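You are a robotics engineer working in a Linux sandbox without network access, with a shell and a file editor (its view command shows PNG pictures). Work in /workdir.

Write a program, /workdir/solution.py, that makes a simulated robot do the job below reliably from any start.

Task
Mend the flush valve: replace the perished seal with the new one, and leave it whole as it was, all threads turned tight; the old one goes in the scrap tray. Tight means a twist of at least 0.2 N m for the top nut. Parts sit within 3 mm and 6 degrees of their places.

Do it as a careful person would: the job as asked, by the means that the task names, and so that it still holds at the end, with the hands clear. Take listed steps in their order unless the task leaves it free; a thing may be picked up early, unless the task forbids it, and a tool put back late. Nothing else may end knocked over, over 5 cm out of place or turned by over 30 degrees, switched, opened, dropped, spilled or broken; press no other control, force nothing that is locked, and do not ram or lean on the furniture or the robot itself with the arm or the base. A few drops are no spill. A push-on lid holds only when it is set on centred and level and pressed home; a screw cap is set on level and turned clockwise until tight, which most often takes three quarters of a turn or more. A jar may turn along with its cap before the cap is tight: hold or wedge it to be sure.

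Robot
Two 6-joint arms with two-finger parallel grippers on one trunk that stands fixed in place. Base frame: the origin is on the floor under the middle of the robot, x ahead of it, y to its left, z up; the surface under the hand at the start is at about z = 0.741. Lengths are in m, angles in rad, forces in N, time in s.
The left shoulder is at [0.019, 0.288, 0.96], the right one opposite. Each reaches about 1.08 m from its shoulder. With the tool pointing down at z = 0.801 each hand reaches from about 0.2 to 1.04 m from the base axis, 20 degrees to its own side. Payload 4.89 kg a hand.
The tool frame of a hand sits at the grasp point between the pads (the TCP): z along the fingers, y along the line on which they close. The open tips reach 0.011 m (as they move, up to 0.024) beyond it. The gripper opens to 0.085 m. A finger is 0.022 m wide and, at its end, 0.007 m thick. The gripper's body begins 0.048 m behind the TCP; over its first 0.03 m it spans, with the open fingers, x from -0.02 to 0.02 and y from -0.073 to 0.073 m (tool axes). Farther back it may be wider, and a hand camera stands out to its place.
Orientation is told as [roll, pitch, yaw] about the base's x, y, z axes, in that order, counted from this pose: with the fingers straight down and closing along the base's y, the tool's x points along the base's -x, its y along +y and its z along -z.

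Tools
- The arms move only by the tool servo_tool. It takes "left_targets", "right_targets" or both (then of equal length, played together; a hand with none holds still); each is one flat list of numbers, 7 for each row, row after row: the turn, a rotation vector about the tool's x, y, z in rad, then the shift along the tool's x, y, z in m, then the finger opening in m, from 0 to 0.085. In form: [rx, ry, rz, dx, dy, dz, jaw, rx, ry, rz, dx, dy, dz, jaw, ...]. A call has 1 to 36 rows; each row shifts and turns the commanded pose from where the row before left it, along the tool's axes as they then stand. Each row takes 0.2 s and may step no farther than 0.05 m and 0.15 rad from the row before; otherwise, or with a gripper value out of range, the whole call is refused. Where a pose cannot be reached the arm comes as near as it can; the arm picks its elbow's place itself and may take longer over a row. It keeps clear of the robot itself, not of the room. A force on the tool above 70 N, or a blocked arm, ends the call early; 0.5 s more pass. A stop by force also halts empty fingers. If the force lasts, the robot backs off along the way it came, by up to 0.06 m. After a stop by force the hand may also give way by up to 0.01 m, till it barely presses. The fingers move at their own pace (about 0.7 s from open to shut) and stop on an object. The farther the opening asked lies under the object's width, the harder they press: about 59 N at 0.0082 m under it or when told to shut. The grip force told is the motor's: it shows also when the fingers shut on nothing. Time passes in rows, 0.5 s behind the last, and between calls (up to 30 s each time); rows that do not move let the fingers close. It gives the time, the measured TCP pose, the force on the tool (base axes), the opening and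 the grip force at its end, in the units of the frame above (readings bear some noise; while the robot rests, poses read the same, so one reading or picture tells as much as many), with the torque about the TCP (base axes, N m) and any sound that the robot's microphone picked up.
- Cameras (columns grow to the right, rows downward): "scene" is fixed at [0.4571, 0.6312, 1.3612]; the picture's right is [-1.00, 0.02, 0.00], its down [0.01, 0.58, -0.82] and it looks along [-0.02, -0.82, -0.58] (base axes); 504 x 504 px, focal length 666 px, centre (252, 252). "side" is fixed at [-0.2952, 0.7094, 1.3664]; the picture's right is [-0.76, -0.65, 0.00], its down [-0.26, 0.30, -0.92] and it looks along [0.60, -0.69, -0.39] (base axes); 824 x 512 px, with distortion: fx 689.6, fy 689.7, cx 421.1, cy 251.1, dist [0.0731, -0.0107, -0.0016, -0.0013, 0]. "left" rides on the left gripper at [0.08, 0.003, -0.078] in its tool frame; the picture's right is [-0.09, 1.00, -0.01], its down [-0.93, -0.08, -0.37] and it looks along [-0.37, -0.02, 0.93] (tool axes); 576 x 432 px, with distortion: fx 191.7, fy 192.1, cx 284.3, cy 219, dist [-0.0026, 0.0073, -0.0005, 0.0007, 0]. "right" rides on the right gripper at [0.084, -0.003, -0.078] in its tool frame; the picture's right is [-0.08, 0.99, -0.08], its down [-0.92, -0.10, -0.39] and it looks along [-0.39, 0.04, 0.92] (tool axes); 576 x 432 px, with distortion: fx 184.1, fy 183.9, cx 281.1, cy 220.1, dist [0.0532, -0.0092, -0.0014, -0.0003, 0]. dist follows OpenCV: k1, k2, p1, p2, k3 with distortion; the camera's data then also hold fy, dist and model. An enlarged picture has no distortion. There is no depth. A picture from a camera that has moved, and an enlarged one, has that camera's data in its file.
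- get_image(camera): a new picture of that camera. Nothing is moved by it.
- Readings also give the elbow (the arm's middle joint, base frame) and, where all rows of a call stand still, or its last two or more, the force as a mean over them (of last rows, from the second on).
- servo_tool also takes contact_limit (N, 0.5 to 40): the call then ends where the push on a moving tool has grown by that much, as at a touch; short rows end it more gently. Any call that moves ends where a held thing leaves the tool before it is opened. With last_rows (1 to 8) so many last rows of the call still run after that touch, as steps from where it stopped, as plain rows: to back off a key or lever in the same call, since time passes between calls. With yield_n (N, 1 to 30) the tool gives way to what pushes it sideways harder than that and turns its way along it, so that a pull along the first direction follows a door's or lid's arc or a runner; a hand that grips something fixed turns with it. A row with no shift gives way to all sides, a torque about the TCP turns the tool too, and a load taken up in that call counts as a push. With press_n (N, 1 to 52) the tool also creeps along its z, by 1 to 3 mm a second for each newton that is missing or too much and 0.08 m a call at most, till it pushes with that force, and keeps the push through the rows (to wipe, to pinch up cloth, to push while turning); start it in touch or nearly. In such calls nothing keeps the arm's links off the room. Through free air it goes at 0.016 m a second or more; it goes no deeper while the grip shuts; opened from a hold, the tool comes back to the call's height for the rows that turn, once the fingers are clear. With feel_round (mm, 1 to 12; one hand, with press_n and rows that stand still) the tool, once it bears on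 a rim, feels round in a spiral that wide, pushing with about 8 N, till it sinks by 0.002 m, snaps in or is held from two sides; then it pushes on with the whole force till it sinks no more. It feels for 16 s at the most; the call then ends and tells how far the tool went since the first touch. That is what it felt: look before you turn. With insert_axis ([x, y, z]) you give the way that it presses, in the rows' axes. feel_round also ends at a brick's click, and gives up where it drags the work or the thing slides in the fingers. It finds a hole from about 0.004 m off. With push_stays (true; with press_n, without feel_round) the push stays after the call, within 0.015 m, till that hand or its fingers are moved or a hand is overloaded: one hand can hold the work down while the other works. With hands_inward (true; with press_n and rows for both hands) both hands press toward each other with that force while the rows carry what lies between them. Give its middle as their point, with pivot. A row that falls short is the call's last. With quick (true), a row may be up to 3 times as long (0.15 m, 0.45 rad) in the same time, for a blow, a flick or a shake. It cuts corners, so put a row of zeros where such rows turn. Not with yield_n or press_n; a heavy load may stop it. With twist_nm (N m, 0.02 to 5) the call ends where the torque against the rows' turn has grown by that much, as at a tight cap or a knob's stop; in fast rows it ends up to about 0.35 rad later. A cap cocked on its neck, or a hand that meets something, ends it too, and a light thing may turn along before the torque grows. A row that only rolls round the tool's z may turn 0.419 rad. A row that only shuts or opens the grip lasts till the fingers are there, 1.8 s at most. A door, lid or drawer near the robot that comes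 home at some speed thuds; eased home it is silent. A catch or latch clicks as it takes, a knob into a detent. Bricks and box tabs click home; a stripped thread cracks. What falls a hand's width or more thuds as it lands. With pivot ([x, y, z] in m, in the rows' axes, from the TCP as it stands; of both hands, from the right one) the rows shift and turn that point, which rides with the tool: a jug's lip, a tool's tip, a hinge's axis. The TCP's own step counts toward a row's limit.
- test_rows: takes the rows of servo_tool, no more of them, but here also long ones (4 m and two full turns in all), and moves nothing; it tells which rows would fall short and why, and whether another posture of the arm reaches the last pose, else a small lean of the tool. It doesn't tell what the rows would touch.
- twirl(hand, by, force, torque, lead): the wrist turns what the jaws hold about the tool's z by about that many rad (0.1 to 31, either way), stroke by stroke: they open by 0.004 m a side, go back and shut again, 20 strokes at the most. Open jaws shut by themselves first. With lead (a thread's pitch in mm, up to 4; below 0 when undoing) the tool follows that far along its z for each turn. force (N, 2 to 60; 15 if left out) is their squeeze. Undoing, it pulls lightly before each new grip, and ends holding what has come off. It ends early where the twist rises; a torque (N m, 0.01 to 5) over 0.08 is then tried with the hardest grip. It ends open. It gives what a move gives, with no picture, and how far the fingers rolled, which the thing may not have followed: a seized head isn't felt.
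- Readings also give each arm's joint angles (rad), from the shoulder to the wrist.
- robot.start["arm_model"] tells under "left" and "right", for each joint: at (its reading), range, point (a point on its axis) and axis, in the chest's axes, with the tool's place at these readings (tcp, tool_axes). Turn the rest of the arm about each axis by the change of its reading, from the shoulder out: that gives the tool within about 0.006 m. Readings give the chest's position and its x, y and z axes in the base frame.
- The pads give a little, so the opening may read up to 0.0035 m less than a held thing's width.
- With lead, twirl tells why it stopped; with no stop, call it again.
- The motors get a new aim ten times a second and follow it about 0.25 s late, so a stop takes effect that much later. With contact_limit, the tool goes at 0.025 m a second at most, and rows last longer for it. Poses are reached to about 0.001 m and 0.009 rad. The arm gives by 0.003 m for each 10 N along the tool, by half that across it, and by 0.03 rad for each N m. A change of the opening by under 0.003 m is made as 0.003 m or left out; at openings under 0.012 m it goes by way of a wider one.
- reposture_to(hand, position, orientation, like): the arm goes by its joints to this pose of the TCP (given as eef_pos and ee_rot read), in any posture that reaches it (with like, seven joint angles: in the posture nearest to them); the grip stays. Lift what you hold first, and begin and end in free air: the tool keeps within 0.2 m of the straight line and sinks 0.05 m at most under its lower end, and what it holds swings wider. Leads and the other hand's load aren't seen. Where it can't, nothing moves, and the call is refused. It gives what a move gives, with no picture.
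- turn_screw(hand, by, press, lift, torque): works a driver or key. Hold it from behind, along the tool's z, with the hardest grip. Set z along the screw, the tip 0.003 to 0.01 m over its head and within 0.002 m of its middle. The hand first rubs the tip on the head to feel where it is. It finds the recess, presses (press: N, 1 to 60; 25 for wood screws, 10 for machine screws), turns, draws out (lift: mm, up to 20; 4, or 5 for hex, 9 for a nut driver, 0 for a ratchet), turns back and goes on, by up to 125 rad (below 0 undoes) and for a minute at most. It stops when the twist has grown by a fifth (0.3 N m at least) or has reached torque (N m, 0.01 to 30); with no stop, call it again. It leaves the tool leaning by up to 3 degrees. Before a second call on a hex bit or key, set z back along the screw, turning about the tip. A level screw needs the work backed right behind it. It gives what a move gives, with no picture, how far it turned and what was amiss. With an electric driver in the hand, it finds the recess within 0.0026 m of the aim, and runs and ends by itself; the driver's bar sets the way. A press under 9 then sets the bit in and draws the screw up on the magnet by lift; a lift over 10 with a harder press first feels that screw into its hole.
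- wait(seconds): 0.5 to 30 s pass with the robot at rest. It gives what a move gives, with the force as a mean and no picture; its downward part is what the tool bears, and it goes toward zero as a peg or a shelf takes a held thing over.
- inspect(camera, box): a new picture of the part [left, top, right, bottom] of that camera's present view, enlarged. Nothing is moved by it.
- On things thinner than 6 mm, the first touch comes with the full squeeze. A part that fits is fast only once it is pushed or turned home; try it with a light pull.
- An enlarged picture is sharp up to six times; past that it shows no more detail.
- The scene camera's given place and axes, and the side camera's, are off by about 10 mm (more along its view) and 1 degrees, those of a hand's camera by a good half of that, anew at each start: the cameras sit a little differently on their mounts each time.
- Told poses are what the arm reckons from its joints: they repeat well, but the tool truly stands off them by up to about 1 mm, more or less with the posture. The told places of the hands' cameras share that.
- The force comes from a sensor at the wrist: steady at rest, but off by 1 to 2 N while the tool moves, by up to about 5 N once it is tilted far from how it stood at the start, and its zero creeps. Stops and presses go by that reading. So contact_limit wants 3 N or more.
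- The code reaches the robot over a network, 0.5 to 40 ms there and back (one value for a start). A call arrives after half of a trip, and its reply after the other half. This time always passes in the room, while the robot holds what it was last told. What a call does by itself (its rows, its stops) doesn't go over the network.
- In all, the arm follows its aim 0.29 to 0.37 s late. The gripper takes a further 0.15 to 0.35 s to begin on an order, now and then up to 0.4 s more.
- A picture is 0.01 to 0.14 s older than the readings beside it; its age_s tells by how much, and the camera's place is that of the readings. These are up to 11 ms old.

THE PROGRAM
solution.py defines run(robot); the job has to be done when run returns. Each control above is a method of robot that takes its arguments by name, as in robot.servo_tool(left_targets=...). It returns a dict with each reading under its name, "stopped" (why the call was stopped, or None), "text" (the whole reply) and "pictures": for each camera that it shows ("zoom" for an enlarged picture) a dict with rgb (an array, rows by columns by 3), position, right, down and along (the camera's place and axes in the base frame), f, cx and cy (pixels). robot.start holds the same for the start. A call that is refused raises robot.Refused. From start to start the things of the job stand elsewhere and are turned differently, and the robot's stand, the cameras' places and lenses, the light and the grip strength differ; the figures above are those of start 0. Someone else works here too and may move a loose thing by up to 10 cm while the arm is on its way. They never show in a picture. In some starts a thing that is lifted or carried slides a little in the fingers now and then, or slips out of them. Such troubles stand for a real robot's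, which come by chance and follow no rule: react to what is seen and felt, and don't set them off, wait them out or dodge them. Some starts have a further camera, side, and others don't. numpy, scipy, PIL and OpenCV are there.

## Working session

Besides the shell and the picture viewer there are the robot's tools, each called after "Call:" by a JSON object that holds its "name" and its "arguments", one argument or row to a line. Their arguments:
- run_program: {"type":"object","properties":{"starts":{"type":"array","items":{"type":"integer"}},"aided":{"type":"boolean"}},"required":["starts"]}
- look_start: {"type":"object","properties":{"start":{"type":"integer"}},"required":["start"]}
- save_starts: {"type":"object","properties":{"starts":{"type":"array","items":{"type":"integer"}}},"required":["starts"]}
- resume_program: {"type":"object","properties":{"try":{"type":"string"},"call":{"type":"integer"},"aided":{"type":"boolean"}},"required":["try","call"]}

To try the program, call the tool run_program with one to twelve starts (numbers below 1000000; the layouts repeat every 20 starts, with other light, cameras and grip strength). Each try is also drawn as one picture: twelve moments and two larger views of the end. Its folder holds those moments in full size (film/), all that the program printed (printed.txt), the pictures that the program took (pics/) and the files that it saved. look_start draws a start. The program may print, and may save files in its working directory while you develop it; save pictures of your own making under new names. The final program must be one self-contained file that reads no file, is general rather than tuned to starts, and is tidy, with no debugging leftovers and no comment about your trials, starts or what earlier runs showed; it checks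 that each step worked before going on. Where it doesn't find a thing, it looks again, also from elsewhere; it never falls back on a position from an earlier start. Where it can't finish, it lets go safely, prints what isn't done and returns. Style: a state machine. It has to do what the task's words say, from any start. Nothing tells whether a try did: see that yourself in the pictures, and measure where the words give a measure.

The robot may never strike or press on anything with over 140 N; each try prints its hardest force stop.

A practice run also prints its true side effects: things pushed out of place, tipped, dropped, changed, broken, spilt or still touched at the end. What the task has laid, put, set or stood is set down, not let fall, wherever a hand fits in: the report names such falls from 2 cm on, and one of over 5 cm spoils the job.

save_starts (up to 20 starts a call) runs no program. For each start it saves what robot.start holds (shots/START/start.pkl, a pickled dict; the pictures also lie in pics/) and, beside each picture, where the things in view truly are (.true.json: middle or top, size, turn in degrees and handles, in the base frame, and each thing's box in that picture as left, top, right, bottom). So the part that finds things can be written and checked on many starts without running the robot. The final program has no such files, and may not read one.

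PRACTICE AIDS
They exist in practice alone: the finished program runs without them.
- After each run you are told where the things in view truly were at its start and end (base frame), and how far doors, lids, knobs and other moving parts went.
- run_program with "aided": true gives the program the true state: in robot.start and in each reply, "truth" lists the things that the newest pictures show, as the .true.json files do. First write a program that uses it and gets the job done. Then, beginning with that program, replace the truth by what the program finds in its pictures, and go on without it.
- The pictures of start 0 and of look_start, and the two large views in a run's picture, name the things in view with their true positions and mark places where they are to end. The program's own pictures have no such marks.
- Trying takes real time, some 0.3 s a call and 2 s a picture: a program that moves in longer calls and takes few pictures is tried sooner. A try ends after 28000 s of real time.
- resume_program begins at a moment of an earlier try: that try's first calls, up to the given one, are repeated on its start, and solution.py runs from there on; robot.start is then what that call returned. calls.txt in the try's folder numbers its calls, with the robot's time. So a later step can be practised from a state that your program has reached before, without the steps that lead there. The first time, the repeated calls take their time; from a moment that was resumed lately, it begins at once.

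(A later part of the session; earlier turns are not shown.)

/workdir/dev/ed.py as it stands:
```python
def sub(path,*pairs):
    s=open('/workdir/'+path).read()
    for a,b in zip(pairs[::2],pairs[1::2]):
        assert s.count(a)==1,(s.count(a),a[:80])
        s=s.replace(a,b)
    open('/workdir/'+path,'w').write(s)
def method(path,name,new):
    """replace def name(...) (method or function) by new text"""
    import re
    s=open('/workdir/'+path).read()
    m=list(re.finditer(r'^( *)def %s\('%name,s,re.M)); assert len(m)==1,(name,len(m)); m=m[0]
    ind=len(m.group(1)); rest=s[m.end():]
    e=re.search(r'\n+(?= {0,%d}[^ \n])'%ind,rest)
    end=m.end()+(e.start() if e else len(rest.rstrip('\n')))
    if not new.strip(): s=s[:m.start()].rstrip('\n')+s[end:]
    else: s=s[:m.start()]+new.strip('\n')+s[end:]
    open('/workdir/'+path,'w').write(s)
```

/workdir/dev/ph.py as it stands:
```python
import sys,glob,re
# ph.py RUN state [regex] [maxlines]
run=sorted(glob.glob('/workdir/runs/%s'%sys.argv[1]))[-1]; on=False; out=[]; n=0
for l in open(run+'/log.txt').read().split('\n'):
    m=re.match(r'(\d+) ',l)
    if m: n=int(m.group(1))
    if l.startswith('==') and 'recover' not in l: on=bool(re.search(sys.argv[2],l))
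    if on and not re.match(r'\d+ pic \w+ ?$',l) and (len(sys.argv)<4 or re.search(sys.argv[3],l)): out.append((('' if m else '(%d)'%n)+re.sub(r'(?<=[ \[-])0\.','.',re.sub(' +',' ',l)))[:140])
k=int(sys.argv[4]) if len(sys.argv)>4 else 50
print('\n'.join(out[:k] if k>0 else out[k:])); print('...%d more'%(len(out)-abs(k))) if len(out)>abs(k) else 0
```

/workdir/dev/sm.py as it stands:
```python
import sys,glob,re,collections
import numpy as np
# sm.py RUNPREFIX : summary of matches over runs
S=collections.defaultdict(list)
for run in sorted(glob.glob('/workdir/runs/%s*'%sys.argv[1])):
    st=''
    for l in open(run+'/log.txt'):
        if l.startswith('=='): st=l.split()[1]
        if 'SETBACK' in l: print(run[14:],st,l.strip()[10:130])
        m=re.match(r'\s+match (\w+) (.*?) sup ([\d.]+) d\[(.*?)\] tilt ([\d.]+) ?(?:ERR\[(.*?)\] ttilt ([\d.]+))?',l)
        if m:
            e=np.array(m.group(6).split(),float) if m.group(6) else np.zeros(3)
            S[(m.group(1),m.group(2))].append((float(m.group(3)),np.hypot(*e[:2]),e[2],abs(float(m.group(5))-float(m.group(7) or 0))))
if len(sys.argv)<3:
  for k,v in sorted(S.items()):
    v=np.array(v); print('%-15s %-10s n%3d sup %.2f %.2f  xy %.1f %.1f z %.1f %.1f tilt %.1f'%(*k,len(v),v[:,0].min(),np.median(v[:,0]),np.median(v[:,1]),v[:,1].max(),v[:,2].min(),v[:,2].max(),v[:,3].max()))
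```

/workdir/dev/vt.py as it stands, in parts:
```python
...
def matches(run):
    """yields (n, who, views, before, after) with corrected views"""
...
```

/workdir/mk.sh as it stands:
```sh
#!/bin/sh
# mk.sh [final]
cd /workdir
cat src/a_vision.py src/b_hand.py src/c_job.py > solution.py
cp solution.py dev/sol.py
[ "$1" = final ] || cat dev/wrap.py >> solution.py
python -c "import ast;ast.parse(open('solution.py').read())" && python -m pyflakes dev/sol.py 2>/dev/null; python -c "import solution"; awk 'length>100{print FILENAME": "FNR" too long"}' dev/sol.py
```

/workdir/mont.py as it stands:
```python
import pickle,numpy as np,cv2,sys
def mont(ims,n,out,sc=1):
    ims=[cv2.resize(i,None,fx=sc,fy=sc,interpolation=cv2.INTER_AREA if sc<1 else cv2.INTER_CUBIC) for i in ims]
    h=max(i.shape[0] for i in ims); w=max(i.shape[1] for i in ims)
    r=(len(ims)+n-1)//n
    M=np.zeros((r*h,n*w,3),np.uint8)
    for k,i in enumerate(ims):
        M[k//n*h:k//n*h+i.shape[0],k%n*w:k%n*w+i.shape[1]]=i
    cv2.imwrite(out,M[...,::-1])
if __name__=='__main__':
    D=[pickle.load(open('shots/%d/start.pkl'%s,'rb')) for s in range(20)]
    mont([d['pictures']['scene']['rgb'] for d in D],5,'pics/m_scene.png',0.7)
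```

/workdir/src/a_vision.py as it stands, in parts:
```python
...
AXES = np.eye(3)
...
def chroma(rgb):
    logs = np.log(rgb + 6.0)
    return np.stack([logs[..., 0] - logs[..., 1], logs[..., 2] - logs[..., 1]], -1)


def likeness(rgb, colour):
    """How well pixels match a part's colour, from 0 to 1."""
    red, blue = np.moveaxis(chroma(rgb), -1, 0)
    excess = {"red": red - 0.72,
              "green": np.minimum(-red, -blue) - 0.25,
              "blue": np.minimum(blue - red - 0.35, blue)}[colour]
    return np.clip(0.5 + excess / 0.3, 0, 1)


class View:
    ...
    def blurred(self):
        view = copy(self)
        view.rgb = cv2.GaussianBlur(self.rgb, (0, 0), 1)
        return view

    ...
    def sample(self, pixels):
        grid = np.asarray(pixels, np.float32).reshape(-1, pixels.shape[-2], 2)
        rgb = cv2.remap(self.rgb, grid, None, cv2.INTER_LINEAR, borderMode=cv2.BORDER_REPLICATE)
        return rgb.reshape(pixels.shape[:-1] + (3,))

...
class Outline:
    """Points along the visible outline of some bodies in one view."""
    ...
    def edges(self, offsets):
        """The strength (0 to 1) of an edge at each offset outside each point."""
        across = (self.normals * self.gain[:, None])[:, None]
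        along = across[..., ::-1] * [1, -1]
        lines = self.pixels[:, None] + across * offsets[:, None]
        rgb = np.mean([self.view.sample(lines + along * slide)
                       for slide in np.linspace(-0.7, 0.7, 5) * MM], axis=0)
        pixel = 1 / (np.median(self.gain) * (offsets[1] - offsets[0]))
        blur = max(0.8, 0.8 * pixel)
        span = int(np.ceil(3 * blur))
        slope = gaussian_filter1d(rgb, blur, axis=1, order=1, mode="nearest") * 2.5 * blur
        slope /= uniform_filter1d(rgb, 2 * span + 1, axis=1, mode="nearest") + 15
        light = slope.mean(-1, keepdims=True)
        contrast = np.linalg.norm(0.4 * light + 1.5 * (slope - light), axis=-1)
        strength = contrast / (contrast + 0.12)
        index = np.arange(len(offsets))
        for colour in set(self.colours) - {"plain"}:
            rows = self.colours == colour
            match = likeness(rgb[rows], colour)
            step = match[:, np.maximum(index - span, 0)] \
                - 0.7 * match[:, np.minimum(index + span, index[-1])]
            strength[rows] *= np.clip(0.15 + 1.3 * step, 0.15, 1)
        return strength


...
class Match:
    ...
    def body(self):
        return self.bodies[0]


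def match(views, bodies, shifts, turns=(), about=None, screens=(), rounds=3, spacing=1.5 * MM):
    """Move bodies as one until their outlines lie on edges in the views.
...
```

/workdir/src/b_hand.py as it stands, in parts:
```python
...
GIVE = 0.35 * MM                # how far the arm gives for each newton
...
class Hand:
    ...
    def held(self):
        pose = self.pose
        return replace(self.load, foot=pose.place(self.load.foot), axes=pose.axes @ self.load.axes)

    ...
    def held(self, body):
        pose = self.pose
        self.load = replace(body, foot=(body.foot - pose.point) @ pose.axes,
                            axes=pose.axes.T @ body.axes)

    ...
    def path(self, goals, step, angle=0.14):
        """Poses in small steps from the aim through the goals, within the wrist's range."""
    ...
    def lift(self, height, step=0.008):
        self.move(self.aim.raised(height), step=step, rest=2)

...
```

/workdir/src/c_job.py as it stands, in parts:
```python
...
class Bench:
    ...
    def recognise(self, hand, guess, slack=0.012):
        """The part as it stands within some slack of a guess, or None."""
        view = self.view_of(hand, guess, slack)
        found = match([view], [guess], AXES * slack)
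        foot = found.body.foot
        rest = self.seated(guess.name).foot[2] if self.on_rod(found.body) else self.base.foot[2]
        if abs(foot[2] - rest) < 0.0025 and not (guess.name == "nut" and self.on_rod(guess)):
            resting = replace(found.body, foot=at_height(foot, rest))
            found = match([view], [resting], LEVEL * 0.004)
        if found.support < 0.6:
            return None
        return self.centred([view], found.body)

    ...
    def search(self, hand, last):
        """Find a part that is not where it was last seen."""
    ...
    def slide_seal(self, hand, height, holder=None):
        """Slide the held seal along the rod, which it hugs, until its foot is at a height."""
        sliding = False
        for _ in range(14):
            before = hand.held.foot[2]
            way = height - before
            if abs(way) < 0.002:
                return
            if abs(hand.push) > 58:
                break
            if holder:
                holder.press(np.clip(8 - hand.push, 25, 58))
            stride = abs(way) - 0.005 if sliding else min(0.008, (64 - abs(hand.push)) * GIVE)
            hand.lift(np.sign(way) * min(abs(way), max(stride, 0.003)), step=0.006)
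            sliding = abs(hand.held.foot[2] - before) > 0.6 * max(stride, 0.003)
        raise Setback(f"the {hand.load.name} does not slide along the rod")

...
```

```bash
cd /workdir && cat dev/ov.py dev/vt.py; python dev/ov.py 015_start10 2 0.6 237 241 && cp pics/a.png pics/b1.png && python dev/ov.py 015_start15 2 0.6 199 203 && python -c "
from PIL import Image
a,b=Image.open('pics/b1.png'),Image.open('pics/a.png'); c=Image.new('RGB',(max(a.width,b.width),a.height+b.height)); c.paste(a,(0,0)); c.paste(b,(0,a.height)); c.save('pics/a.png')"; python dev/ph.py 015_start10 pull_seal 'slide|SET|recover|press|shut' 34 | cut -c1-120
```

```text
# ov.py RUN cols scale n...   overlay of the last match at those call numbers -> pics/a.png
from vt import *
run=sys.argv[1]; M={m[0]:m for m in matches(run) if m[3][0].name!='rod' }; ims=[]
for n in map(int,sys.argv[4:]):
    for im in ([draw(v,M[n][4]) for v in M[n][2]()] if n in M else [draw(load(run,n))]):
        cv2.putText(im,str(n),(5,25),0,0.9,(255,255,0),2); ims.append(im)
mont(ims,int(sys.argv[2]),'/workdir/pics/a.png',float(sys.argv[3]))
import sys,json,glob,time,pickle; sys.path.insert(0,'/workdir'); sys.path.insert(0,'/workdir/dev')
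from sol import *
import sol
from mont import mont
np.set_printoptions(precision=2,suppress=True,linewidth=180)
import re,functools
@functools.lru_cache
def picmap(run):
    ns=[int(x) for x in re.findall(r'^(\d+) pic',open('/workdir/runs/%s/log.txt'%run).read(),re.M)]
    return dict(zip(ns,[f for f in sorted(glob.glob('/workdir/runs/%s/pics/*.png'%run),key=lambda f:int(f.split('/')[-1].split('_')[0])) if '/000_' not in f][-len(ns):]))
def load(run,n):
    f=picmap(run)[int(n)] if '_' in run else glob.glob('/workdir/runs/%s*/pics/%03d_*.png'%(run,int(n)))[0]; d=json.load(open(f[:-3]+'json')); d['rgb']=cv2.imread(f)[...,::-1]; return View(d)
def draw(v,bodies=(),screens=(),k=1):
    im=cv2.resize(np.clip(255*(v.rgb/255)**0.75,0,255).astype(np.uint8),None,fx=k,fy=k,interpolation=cv2.INTER_CUBIC)
    for p in (Outline(v,bodies,screens).pixels if bodies else []): cv2.circle(im,tuple(np.round(((p+0.5)*k-0.5)*16).astype(int).tolist()),20,(0,255,255),-1,cv2.LINE_AA,4)
    return np.ascontiguousarray(im[::-1,::-1])
I=np.eye(3)
def matches(run):
    """yields (n, who, views, before, after) with corrected views"""
    pics=sorted(picmap(run))
    for n,who,vs,a,b in pickle.load(open('/workdir/runs/%s/matches.pkl'%run,'rb')):
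        def views(n=n,vs=vs):
            out=[]
            for m,(o,ax,sc) in zip([p for p in pics if p<=n][-len(vs):],vs):
                v=load(run,m); v.origin,v.axes,v.screens=o,ax,sc; out.append(v)
            return out
        yield n,who,views,[Body(*x) for x in a],[Body(*x) for x in b]
157 r shut/set_jaw t213 [748.7 -13.2 782.1] F[1.7 .2 2.1] M0.06 g52.5 
163 l shut/set_jaw t223 [740.1 6.9 867.3] F[-2.5 -2.2 1.5] M0.15 g7.0 
164 l press/lift t224 [739.9 6.9 867.1] F[-3.6 -2.1 17.5] M0.26 g7.0 
165 l press/lift t226 [739.9 7.0 867.0] F[-4.1 -1.8 22.9] M0.26 g7.0 
166 l press/lift t227 [739.9 7.0 867.0] F[-4.2 -1.9 25.0] M0.25 g7.0 
167 r slide_seal/lift t228 [748.5 -13.1 782.3] F[9.8 .9 -12.9] M-.02 g52.5 
168 r slide_seal/lift t230 [747.1 -13.0 784.6] F[9.1 .0 -24.2] M0.02 g52.5 {ed seal [747 -7 773] y-59 t1}
169 l press/lift t231 [739.6 7.0 867.1] F[-9.1 .1 33.7] M0.15 g7.0 
170 r slide_seal/lift t233 [747.0 -13.4 791.8] F[10.5 .1 -26.2] M-.01 g52.5 {ed seal [747 -7 780] y-59 t1}
171 l press/lift t234 [739.4 6.9 866.8] F[-8.1 -.3 36.8] M0.07 g7.0 
172 r slide_seal/lift t237 [747.4 -14.0 849.7] F[8.5 2.3 -25.0] M-.03 g52.5 {ed seal [747 -8 838] y-59 t1}
173 r slide_seal/lift t238 [747.4 -14.1 849.9] F[7.5 2.4 -21.7] M-.03 g52.5 
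174 l press/lift t239 [739.6 6.2 866.4] F[-7.8 -3.6 33.8] M0.14 g7.0 
175 r slide_seal/lift t240 [747.4 -14.1 850.0] F[8.7 1.6 -17.9] M-.03 g52.5 
176 l press/lift t242 [739.6 6.2 866.4] F[-7.7 -3.4 31.5] M0.05 g7.0 
177 r slide_seal/lift t243 [747.4 -14.1 850.0] F[4.9 2.0 -12.1] M-.04 g52.5 
178 l press/lift t244 [739.7 6.2 866.5] F[-6.7 -3.5 27.4] M0.24 g7.0 
179 r slide_seal/lift t246 [747.5 -14.1 850.0] F[3.6 1.8 -7.8] M0.00 g52.5 
180 r slide_seal/lift t247 [747.4 -14.1 850.0] F[5.2 .6 -4.1] M0.01 g52.5 
181 r slide_seal/lift t248 [747.5 -14.2 850.0] F[.4 2.0 1.7] M0.00 g52.5 
182 r slide_seal/lift t249 [747.5 -14.2 849.9] F[1.8 1.6 6.0] M-.01 g52.5 
183 r slide_seal/lift t250 [747.5 -14.2 849.9] F[-.6 1.7 11.2] M0.02 g52.5 
184 r slide_seal/lift t252 [747.5 -14.2 849.9] F[-2.9 1.9 16.0] M0.06 g52.5 
185 r slide_seal/lift t253 [747.6 -14.2 849.9] F[-3.9 1.8 20.1] M0.04 g52.5 
(185)!! SETBACK Setback('the old seal does not slide along the rod')
(185)== recover t253 real 681
186 r <module>/recover t254 [747.6 -14.2 849.8] F[-3.8 1.9 20.1] M0.04 g52.5 
187 r press/lift t256 [747.7 -14.1 849.9] F[1.3 1.3 8.1] M0.04 g52.5 
188 r press/lift t257 [747.7 -14.1 849.9] F[2.1 1.5 4.2] M0.01 g52.5 
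189 l <module>/recover t259 [740.0 6.3 866.4] F[-4.3 -3.5 26.5] M0.19 g7.0 
190 l press/lift t260 [740.1 6.0 866.7] F[-2.9 -1.7 11.3] M0.19 g7.0 
191 l press/lift t262 [740.2 5.8 866.9] F[-1.9 -2.3 6.2] M0.24 g7.0 
192 l press/lift t263 [740.3 5.6 867.0] F[-1.1 -2.7 4.3] M0.25 g7.0 
194 l recover/release_rod t265 [713.0 42.4 865.7] F[-1.7 -1.9 2.5] M0.22 g21.8 
...14 more
```

View /workdir/pics/a.png

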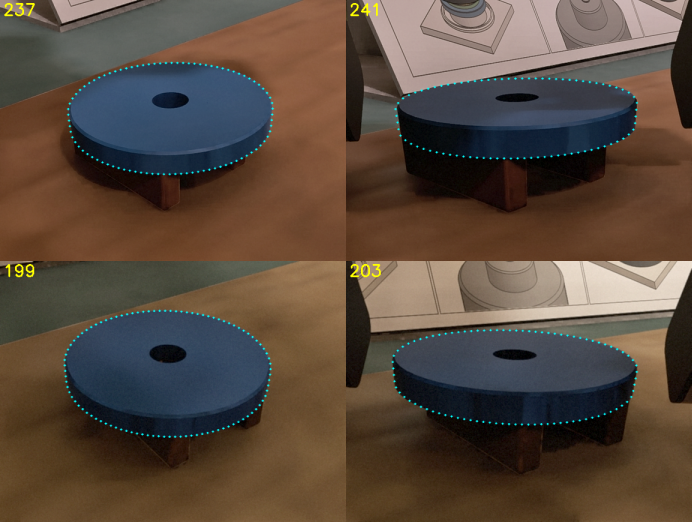

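```bash
cd /workdir && cat > dev/ev.py <<'E'
import glob,re,sys,numpy as np
for run in sorted(glob.glob('/workdir/runs/%s*'%sys.argv[1])):
    st='';n=0; lo=0; M=[]
    for l in open(run+'/log.txt'):
        if l.startswith('=='): st=l.split()[1]
        m=re.match(r'(\d+) ',l)
        if m: n=int(m.group(1))
        if 'lower_over_rod/lift' in l: lo+=1
        if st=='tighten_nut' and 'turn_nut' in l: M.append(float(re.search(r' M(\S+)',l).group(1)))
        m=re.match(r'\s+match (\w+) (.*?) sup ([\d.]+) d\[(.*?)\] tilt ([\d.]+)',l)
        if m and (np.abs(np.array(m.group(4).split(),float)).max()>3.2 or float(m.group(3))<.55 or float(m.group(5))>3) and st not in('survey_board',) and m.group(1)!='centred' and (st,m.group(1))!=('scrap_seal','recognise') and m.group(2)!='xnew seal': print('  ',run[18:],n,st,re.sub(r'(?<=[ \[-])0\.','.',l.strip()[6:110]))
        if re.search('heard|sound|thud|crack',l): print('  ',run[18:],st,l.strip()[:160])
    print(run[18:],'retries',lo,'M',M and (min(M),M[-1]),end=' | ')
E
python dev/ev.py 015 | grep -v 'new seal sup .[34]'
```

```text
start10 retries 0 M [] |    start11 213 scrap_seal review_load old seal sup 1.00 d[.1 1.3 -.0] tilt 3.7 ERR[-1.3 -1.2 1.3] ttilt 4
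start11 retries 0 M (-0.2, 0.37) | start13 retries 0 M (-0.16, 0.46) |    start14 259 fit_housing recognise housing sup .18 d[3.3 -3.0 14.9] tilt .0 ERR[-5.5 61.8 13.2] ttilt 0
   start14 263 fit_housing recognise housing sup .84 d[10.6 -20.2 -.3] tilt .0 ERR[-.2 -1.2 -2.0] ttilt 0
start16 retries 0 M [] | start3 retries 0 M (-0.19, 0.38) | start4 retries 0 M (-0.17, 0.45) | start5 retries 0 M (-0.16, 0.4) |    start6 291 start_nut recognise nut sup .00 d[7.1 5.6 .2] tilt .0 ERR[-52.3 23.9 2.0] ttilt 0
   start6 291 start_nut recognise nut sup .00 d[-.3 -.5 .0] tilt .0 ERR[-52.6 23.4 1.8] ttilt 0
   start6 295 start_nut recognise nut sup 1.00 d[5.6 -1.4 .3] tilt .0 ERR[.3 -.4 2.0] ttilt 0
start6 retries 0 M (-0.2, 0.37) | start7 retries 0 M (-0.2, 0.38) | start9 retries 1 M (-0.19, 0.39) | 
```

```bash
cd /workdir && python dev/ph.py 015_start4 tighten 'turn_nut|let_go' -9 | cut -c1-130; python dev/ph.py 015_start4 'fit_seal' 'feel|slide|press|let_go' | cut -c1-130; python dev/ph.py 015_start9 'fit_tube|fit_hous' 'lower' | cut -c1-130; for s in 3 4 5 6 7 9 10 11 13 14 15 16; do python - <<E
import re
L=open('runs/015_start$s/log.txt').read()
a=[float(m.group(1)) for m in re.finditer(r' r slide_seal.* F\[\S+ \S+ (\S+)\]',L)]; b=[float(m.group(1)) for m in re.finditer(r' l (?:slide_seal|fit_seal).* F\[\S+ \S+ (\S+)\]',L)]
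h=[float(m.group(1)) for m in re.finditer(r'nut_lifts_off/lift.* F\[\S+ \S+ (\S+)\]',L)]
print($s,'pull',min(a),len(a),'push',b and max(b),len(b),'hang',h)
E
done
```

```text
330 l turn_nut/roll t492 [494.7 -9.1 890.2] F[.0 -.5 .2] M0.01 g29.6 {top nut [495 -9 871] y-68 t0}
331 l let_go/set_jaw t494 [494.9 -9.0 891.3] F[-.1 -.2 -.8] M0.01 g39.6 
336 l turn_nut/roll t506 [494.4 -9.6 888.4] F[-.5 .0 .5] M-.17 g29.6 TWIST {top nut [494 -9 870] y41 t0}
337 l turn_nut/roll t507 [494.3 -9.6 888.4] F[-.6 -.1 .6] M0.15 g29.6 
338 l turn_nut/roll t508 [494.3 -9.6 888.4] F[-.1 -.4 .4] M0.27 g29.6 {top nut [494 -9 870] y37 t0}
339 l turn_nut/roll t509 [494.3 -9.6 888.4] F[-.5 -.7 .4] M0.32 g29.6 {top nut [494 -9 870] y34 t0}
340 l turn_nut/roll t510 [494.3 -9.6 888.4] F[-.1 -.7 .3] M0.35 g29.6 {top nut [494 -9 870] y31 t0}
341 l turn_nut/roll t512 [494.3 -9.6 888.4] F[-.3 -.6 .4] M0.45 g29.6 
342 l let_go/set_jaw t513 [494.3 -9.5 888.4] F[-.3 -.3 .3] M0.00 g41.4 
...9 more
208 l approach/feel t286 [504.4 207.8 771.3] F[.7 -.9 .3] M0.02 g72.2 
220 l fit_seal/feel t299 [488.5 -6.3 884.9] F[1.4 -1.1 .6] M0.02 g54.4 TOUCH {ew seal [494 -9 872] y-108 t0}
221 l slide_seal/lift t300 [488.5 -6.0 881.3] F[1.2 -1.4 10.8] M0.01 g54.4 {ew seal [494 -9 869] y-108 t1}
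222 l slide_seal/lift t302 [488.7 -5.8 873.9] F[1.2 -1.7 11.2] M-.01 g54.4 {ew seal [495 -9 861] y-108 t1}
223 l slide_seal/lift t306 [488.7 -6.1 787.9] F[.4 -.3 11.1] M-.03 g54.4 {ew seal [495 -9 775] y-108 t1}
224 l slide_seal/lift t307 [488.6 -6.2 784.4] F[1.1 -.1 11.0] M-.02 g54.4 {ew seal [494 -9 772] y-108 t1}
225 l fit_seal/feel t308 [488.6 -6.2 780.8] F[1.4 -1.0 2.1] M0.01 g54.4 TOUCH {ew seal [495 -9 768] y-108 t0}
226 l let_go/set_jaw t310 [488.4 -6.1 780.4] F[1.1 -.8 .6] M0.01 g66.2 
266 l lower_over_rod/feel t377 [520.1 -119.8 852.4] F[.8 .9 1.1] M-.05 g21.5 TOUCH {ft tube [521 -122 818] y-99 t1} {e float [521 
287 l lower_over_rod/feel t407 [523.3 -121.9 857.7] F[.3 .4 .5] M-.03 g73.1 TOUCH {housing [523 -122 833] y-99 t0}
288 l lower_over_rod/lift t408 [523.3 -122.1 860.3] F[.3 .5 -.6] M-.05 g73.1 {housing [523 -122 835] y-99 t0}
289 l lower_over_rod/settle t409 [523.3 -122.1 860.2] F[-.3 .4 -.4] M-.04 g73.1 
290 l lower_over_rod/settle t410 [524.5 -121.6 860.6] F[-1.1 -.1 -.3] M-.03 g73.1 {ft tube [523 -122 818] y-99 t1}
291 l lower_over_rod/feel t412 [524.1 -121.3 844.0] F[-1.6 .2 .0] M-.02 g73.1 TOUCH {e float [523 -122 803] y-99 t0} {housing [524
3 pull -23.1 8 push 29.7 8 hang [-3.0, -2.8, -3.0, -2.8, -2.5, -2.4, -0.0, 0.1, -0.3, -3.8]
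4 pull -19.5 9 push 11.2 6 hang [-2.9, -3.1, -3.0, -3.0, -0.2, -0.3, -0.4, -3.1]
5 pull -13.8 8 push 15.2 6 hang [-3.0, -3.0, -3.2, -3.0, -2.8, -3.1, -0.6, -0.8, -0.7, -3.3]
6 pull -15.2 8 push 11.9 7 hang [-2.4, -2.4, -2.5, -2.4, -2.6, -2.1, 0.6, -0.1, -0.2, -2.4]
7 pull -5.4 7 push 9.8 6 hang [-2.8, -3.2, -2.7, -3.0, -2.6, -2.9, -2.4, 0.3, 0.1, -0.1, -2.7]
9 pull -17.5 8 push 21.9 7 hang [-2.6, -3.2, -3.1, -2.8, -2.6, -2.6, -3.1, -3.2, 0.1, -0.0, -0.2, -2.3]
10 pull -26.2 18 push [] 0 hang [-2.0, -1.6, -1.4, -1.8, -1.4, 0.8, 0.3, 0.4]
11 pull -20.9 9 push 15.1 6 hang [-2.7, -2.4, -2.6, -2.5, -1.9, -2.5, 0.0, 0.2, -0.1, -2.9]
13 pull -12.1 7 push 11.4 7 hang [-2.7, -3.1, -2.8, -2.7, -2.5, -0.0, -0.2, 0.2, -2.9]
14 pull -26.6 8 push 18.9 7 hang [-2.3, -2.6, -2.8, -3.0, -2.7, -0.8, -0.7, -0.9, -2.8]
15 pull -4.1 7 push [] 0 hang [-3.4, -1.2, -3.1, -3.4, -3.2, -0.9, -0.7, -0.7]
16 pull -7.0 6 push [] 0 hang [-2.4, -2.1, -2.1, -2.1, -2.0, -2.0, -2.5, 0.2, 0.3, -0.1]
```

```bash
cd /workdir && python - <<'E'
import sys; sys.path.insert(0,'dev')
from ed import *
A,B,C='src/a_vision.py','src/b_hand.py','src/c_job.py'
method(A,'likeness','''
def richness(rgb, colour):
    """How strongly pixels show a part's colour: 0 is not at all, 1 and over is plainly."""
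    red, blue = np.moveaxis(chroma(rgb), -1, 0)
    excess = {"red": red - 0.72,
              "green": np.minimum(-red, -blue) - 0.25,
              "blue": np.minimum(blue - red - 0.35, blue)}[colour]
    return 0.5 + excess / 0.3


def likeness(rgb, colour):
    return np.clip(richness(rgb, colour), 0, 1)
''')
sub(A,'''            match = likeness(rgb[rows], colour)
            step = match[:, np.maximum(index - span, 0)] \\
                - 0.7 * match[:, np.minimum(index + span, index[-1])]
''','''            rich = np.maximum(richness(rgb[rows], colour), 0)
            inside, outside = (rich[:, np.clip(index + k, 0, index[-1])] for k in (-span, span))
            step = (inside - 0.6 * outside) / np.maximum(inside, 1)
''')
sub(C,'''        sliding = False
        for _ in range(14):
            before = hand.held.foot[2]
            way = height - before
            if abs(way) < 0.002:
                return
''','''        sliding, sense = False, np.sign(height - hand.held.foot[2])
        for _ in range(14):
            before = hand.held.foot[2]
            way = sense * (height - before)
            if way < 0.002:
                return
''','''stride = abs(way) - 0.005 if sliding else min(0.008, (64 - abs(hand.push)) * GIVE)
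            hand.lift(np.sign(way) * min(abs(way), max(stride, 0.003)), step=0.006)
            sliding = abs(hand.held.foot[2] - before) > 0.6 * max(stride, 0.003)''',
'''stride = way - 0.005 if sliding else min(0.008, (64 - abs(hand.push)) * GIVE)
            stride = min(way, max(stride, 0.003))
            hand.lift(sense * stride, step=0.006)
            sliding = abs(hand.held.foot[2] - before) > 0.6 * stride''',
'''        if found.support < 0.6:
            return None''','''        if found.support < (0.55 if slack > 0.005 else 0.4):
            return None''')
E
./mk.sh; cat > dev/re.py.txt <<'E'
E
rm dev/re.py.txt; cat > dev/rematch.py <<'E'
# re-run the support of logged matches with the current code
from vt import *
import collections,os
from multiprocessing import Pool
def f(run):
    out=[]
    for n,who,views,a,b in matches(run):
        if b[0].name in sys.argv[2].split(',') and who in('recognise','review_load','check_seated'):
            m=match(views(),b,AXES*0.002,rounds=2); out.append((who,b[0].name,m.support,np.linalg.norm(m.body.foot-b[0].foot),run,n))
    return out
if __name__=='__main__':
    S=collections.defaultdict(list)
    for o in Pool(4).map(f,[os.path.basename(r) for r in glob.glob('/workdir/runs/%s*'%sys.argv[1])]):
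        for w,nm,*r in o: S[w,nm].append(r)
    for k,v in S.items(): v.sort(); print(k,len(v),[(round(float(x[0]),2),x[2][9:],x[3]) for x in v[:3]],'med %.2f maxd %.1f'%(v[len(v)//2][0],1000*max(x[1] for x in v)))
E
nproc; time OMP_NUM_THREADS=1 python dev/rematch.py 015 'new seal,tube,nut'
```

```text
2
('recognise', 'new seal') 60 [(0.39, '16', 226), (0.39, '16', 272), (0.4, '15', 203)] med 0.93 maxd 0.1
('recognise', 'nut') 88 [(0.0, '6', 291), (0.0, '6', 291), (0.82, '11', 300)] med 0.97 maxd 1.3
('review_load', 'nut') 22 [(0.82, '5', 299), (0.82, '11', 313), (0.91, '7', 299)] med 1.00 maxd 0.6
('recognise', 'tube') 108 [(0.77, '15', 140), (0.78, '15', 140), (0.8, '15', 126)] med 0.89 maxd 2.0
('review_load', 'tube') 21 [(0.81, '10', 142), (0.85, '11', 265), (0.86, '15', 134)] med 0.94 maxd 0.5
('review_load', 'new seal') 9 [(0.93, '11', 237), (0.98, '9', 237), (0.99, '14', 220)] med 1.00 maxd 0.3
('check_seated', 'new seal') 9 [(0.87, '14', 233), (0.93, '6', 237), (0.93, '9', 249)] med 0.94 maxd 0.0
('check_seated', 'tube') 9 [(0.82, '7', 261), (0.89, '3', 271), (0.9, '14', 255)] med 0.91 maxd 0.0
('check_seated', 'nut') 9 [(0.81, '11', 373), (0.84, '7', 360), (0.9, '9', 381)] med 0.91 maxd 0.0
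real	0m3.953s
user	0m6.698s
sys	0m0.589s
```

```bash
cd /workdir/dev && python - <<'E'
from vt import *
for run,N in (('015_start15',203),('015_start16',226)):
  for n,who,views,a,b in matches(run):
    if n==N:
        v=views()[0]; o=Outline(v,b); off=np.linspace(-.002,.002,41); s=o.edges(off)
        print(run,len(o.points),'mm/px %.2f'%(1000/np.median(o.gain)))
        for i in range(0,len(o.points),7):
            px=np.array([o.pixels[i]+o.normals[i]*o.gain[i]*d for d in(-.001,.001)]); c=v.blurred().sample(px)
            print(o.pixels[i].astype(int),'peak %.2f at %.1f'%(s[i].max(),1000*off[s[i].argmax()]),c.astype(int).tolist(),richness(c,'blue'))
E
```

```text
015_start15 89 mm/px 0.13
[497 266] peak 0.63 at -0.1 [[33, 36, 47], [57, 58, 44]] [ 0.37 -1.42]
[440 307] peak 0.19 at 0.0 [[44, 47, 57], [53, 40, 29]] [ 0.13 -2.41]
[366 317] peak 0.19 at 0.0 [[45, 49, 58], [21, 14, 10]] [ 0.09 -2.37]
[291 318] peak 0.13 at 0.0 [[49, 53, 62], [95, 82, 68]] [ 0.02 -1.7 ]
[216 311] peak 0.24 at 0.0 [[48, 52, 62], [91, 91, 77]] [ 0.14 -1.21]
[143 295] peak 0.18 at -0.1 [[43, 46, 55], [128, 93, 61]] [ 0.04 -2.94]
[ 90 249] peak 0.41 at -0.2 [[25, 29, 35], [108, 77, 47]] [ 0.23 -3.22]
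[124 187] peak 0.74 at 0.1 [[4, 6, 12], [11, 4, 2]] [ 1.23 -3.33]
[196 167] peak 0.78 at 0.0 [[7, 12, 22], [2, 1, 0]] [ 1.81 -1.64]
[271 161] peak 0.82 at 0.0 [[11, 19, 34], [8, 2, 1]] [ 2.   -3.08]
[346 166] peak 0.73 at 0.0 [[6, 8, 14], [4, 2, 1]] [ 0.96 -1.93]
[420 180] peak 0.75 at 0.1 [[5, 8, 14], [6, 3, 1]] [ 1.45 -2.31]
[486 215] peak 0.16 at -1.6 [[4, 4, 5], [79, 59, 39]] [-0.46 -2.8 ]
015_start16 84 mm/px 0.13
[494 264] peak 0.43 at -0.2 [[30, 37, 41], [73, 74, 48]] [ 0.23 -1.95]
[431 307] peak 0.14 at 0.0 [[37, 44, 48], [64, 72, 47]] [ 0.12 -1.61]
[352 319] peak 0.23 at 0.1 [[36, 44, 48], [60, 68, 47]] [ 0.2  -1.39]
[272 319] peak 0.20 at 0.1 [[39, 46, 50], [80, 93, 70]] [ 0.06 -1.09]
[193 310] peak 0.28 at 0.0 [[39, 46, 50], [109, 82, 50]] [ 0.11 -3.06]
[117 286] peak 0.21 at 0.0 [[34, 40, 44], [107, 78, 45]] [ 0.08 -3.33]
[ 94 219] peak 0.13 at -0.1 [[3, 2, 1], [83, 59, 30]] [-1.42 -3.62]
[153 172] peak 0.73 at 0.1 [[3, 5, 8], [6, 3, 1]] [ 0.82 -2.36]
[232 158] peak 0.81 at 0.0 [[6, 15, 23], [2, 1, 0]] [ 1.61 -1.58]
[312 157] peak 0.79 at 0.0 [[5, 12, 15], [5, 2, 1]] [ 1.05 -2.24]
[391 168] peak 0.77 at 0.0 [[5, 10, 13], [6, 3, 1]] [ 1.08 -2.38]
[465 195] peak 0.37 at 0.1 [[4, 5, 7], [51, 38, 22]] [ 0.22 -3.03]
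```

```bash
cd /workdir && python - <<'E'
import sys; sys.path.insert(0,'dev')
from ed import *
sub('src/a_vision.py','blue - red - 0.35','blue - red - 0.22')
E
./mk.sh; OMP_NUM_THREADS=1 python dev/rematch.py '01[45]' 'new seal'
```

```text
('recognise', 'new seal') 78 [(0.88, '9', 229), (0.88, '16', 260), (0.88, '16', 226)] med 0.97 maxd 0.2
('review_load', 'new seal') 15 [(0.8, '1', 254), (0.87, '8', 234), (0.94, '11', 237)] med 1.00 maxd 1.1
('check_seated', 'new seal') 15 [(0.9, '8', 245), (0.91, '1', 265), (0.91, '14', 233)] med 0.95 maxd 0.0
```

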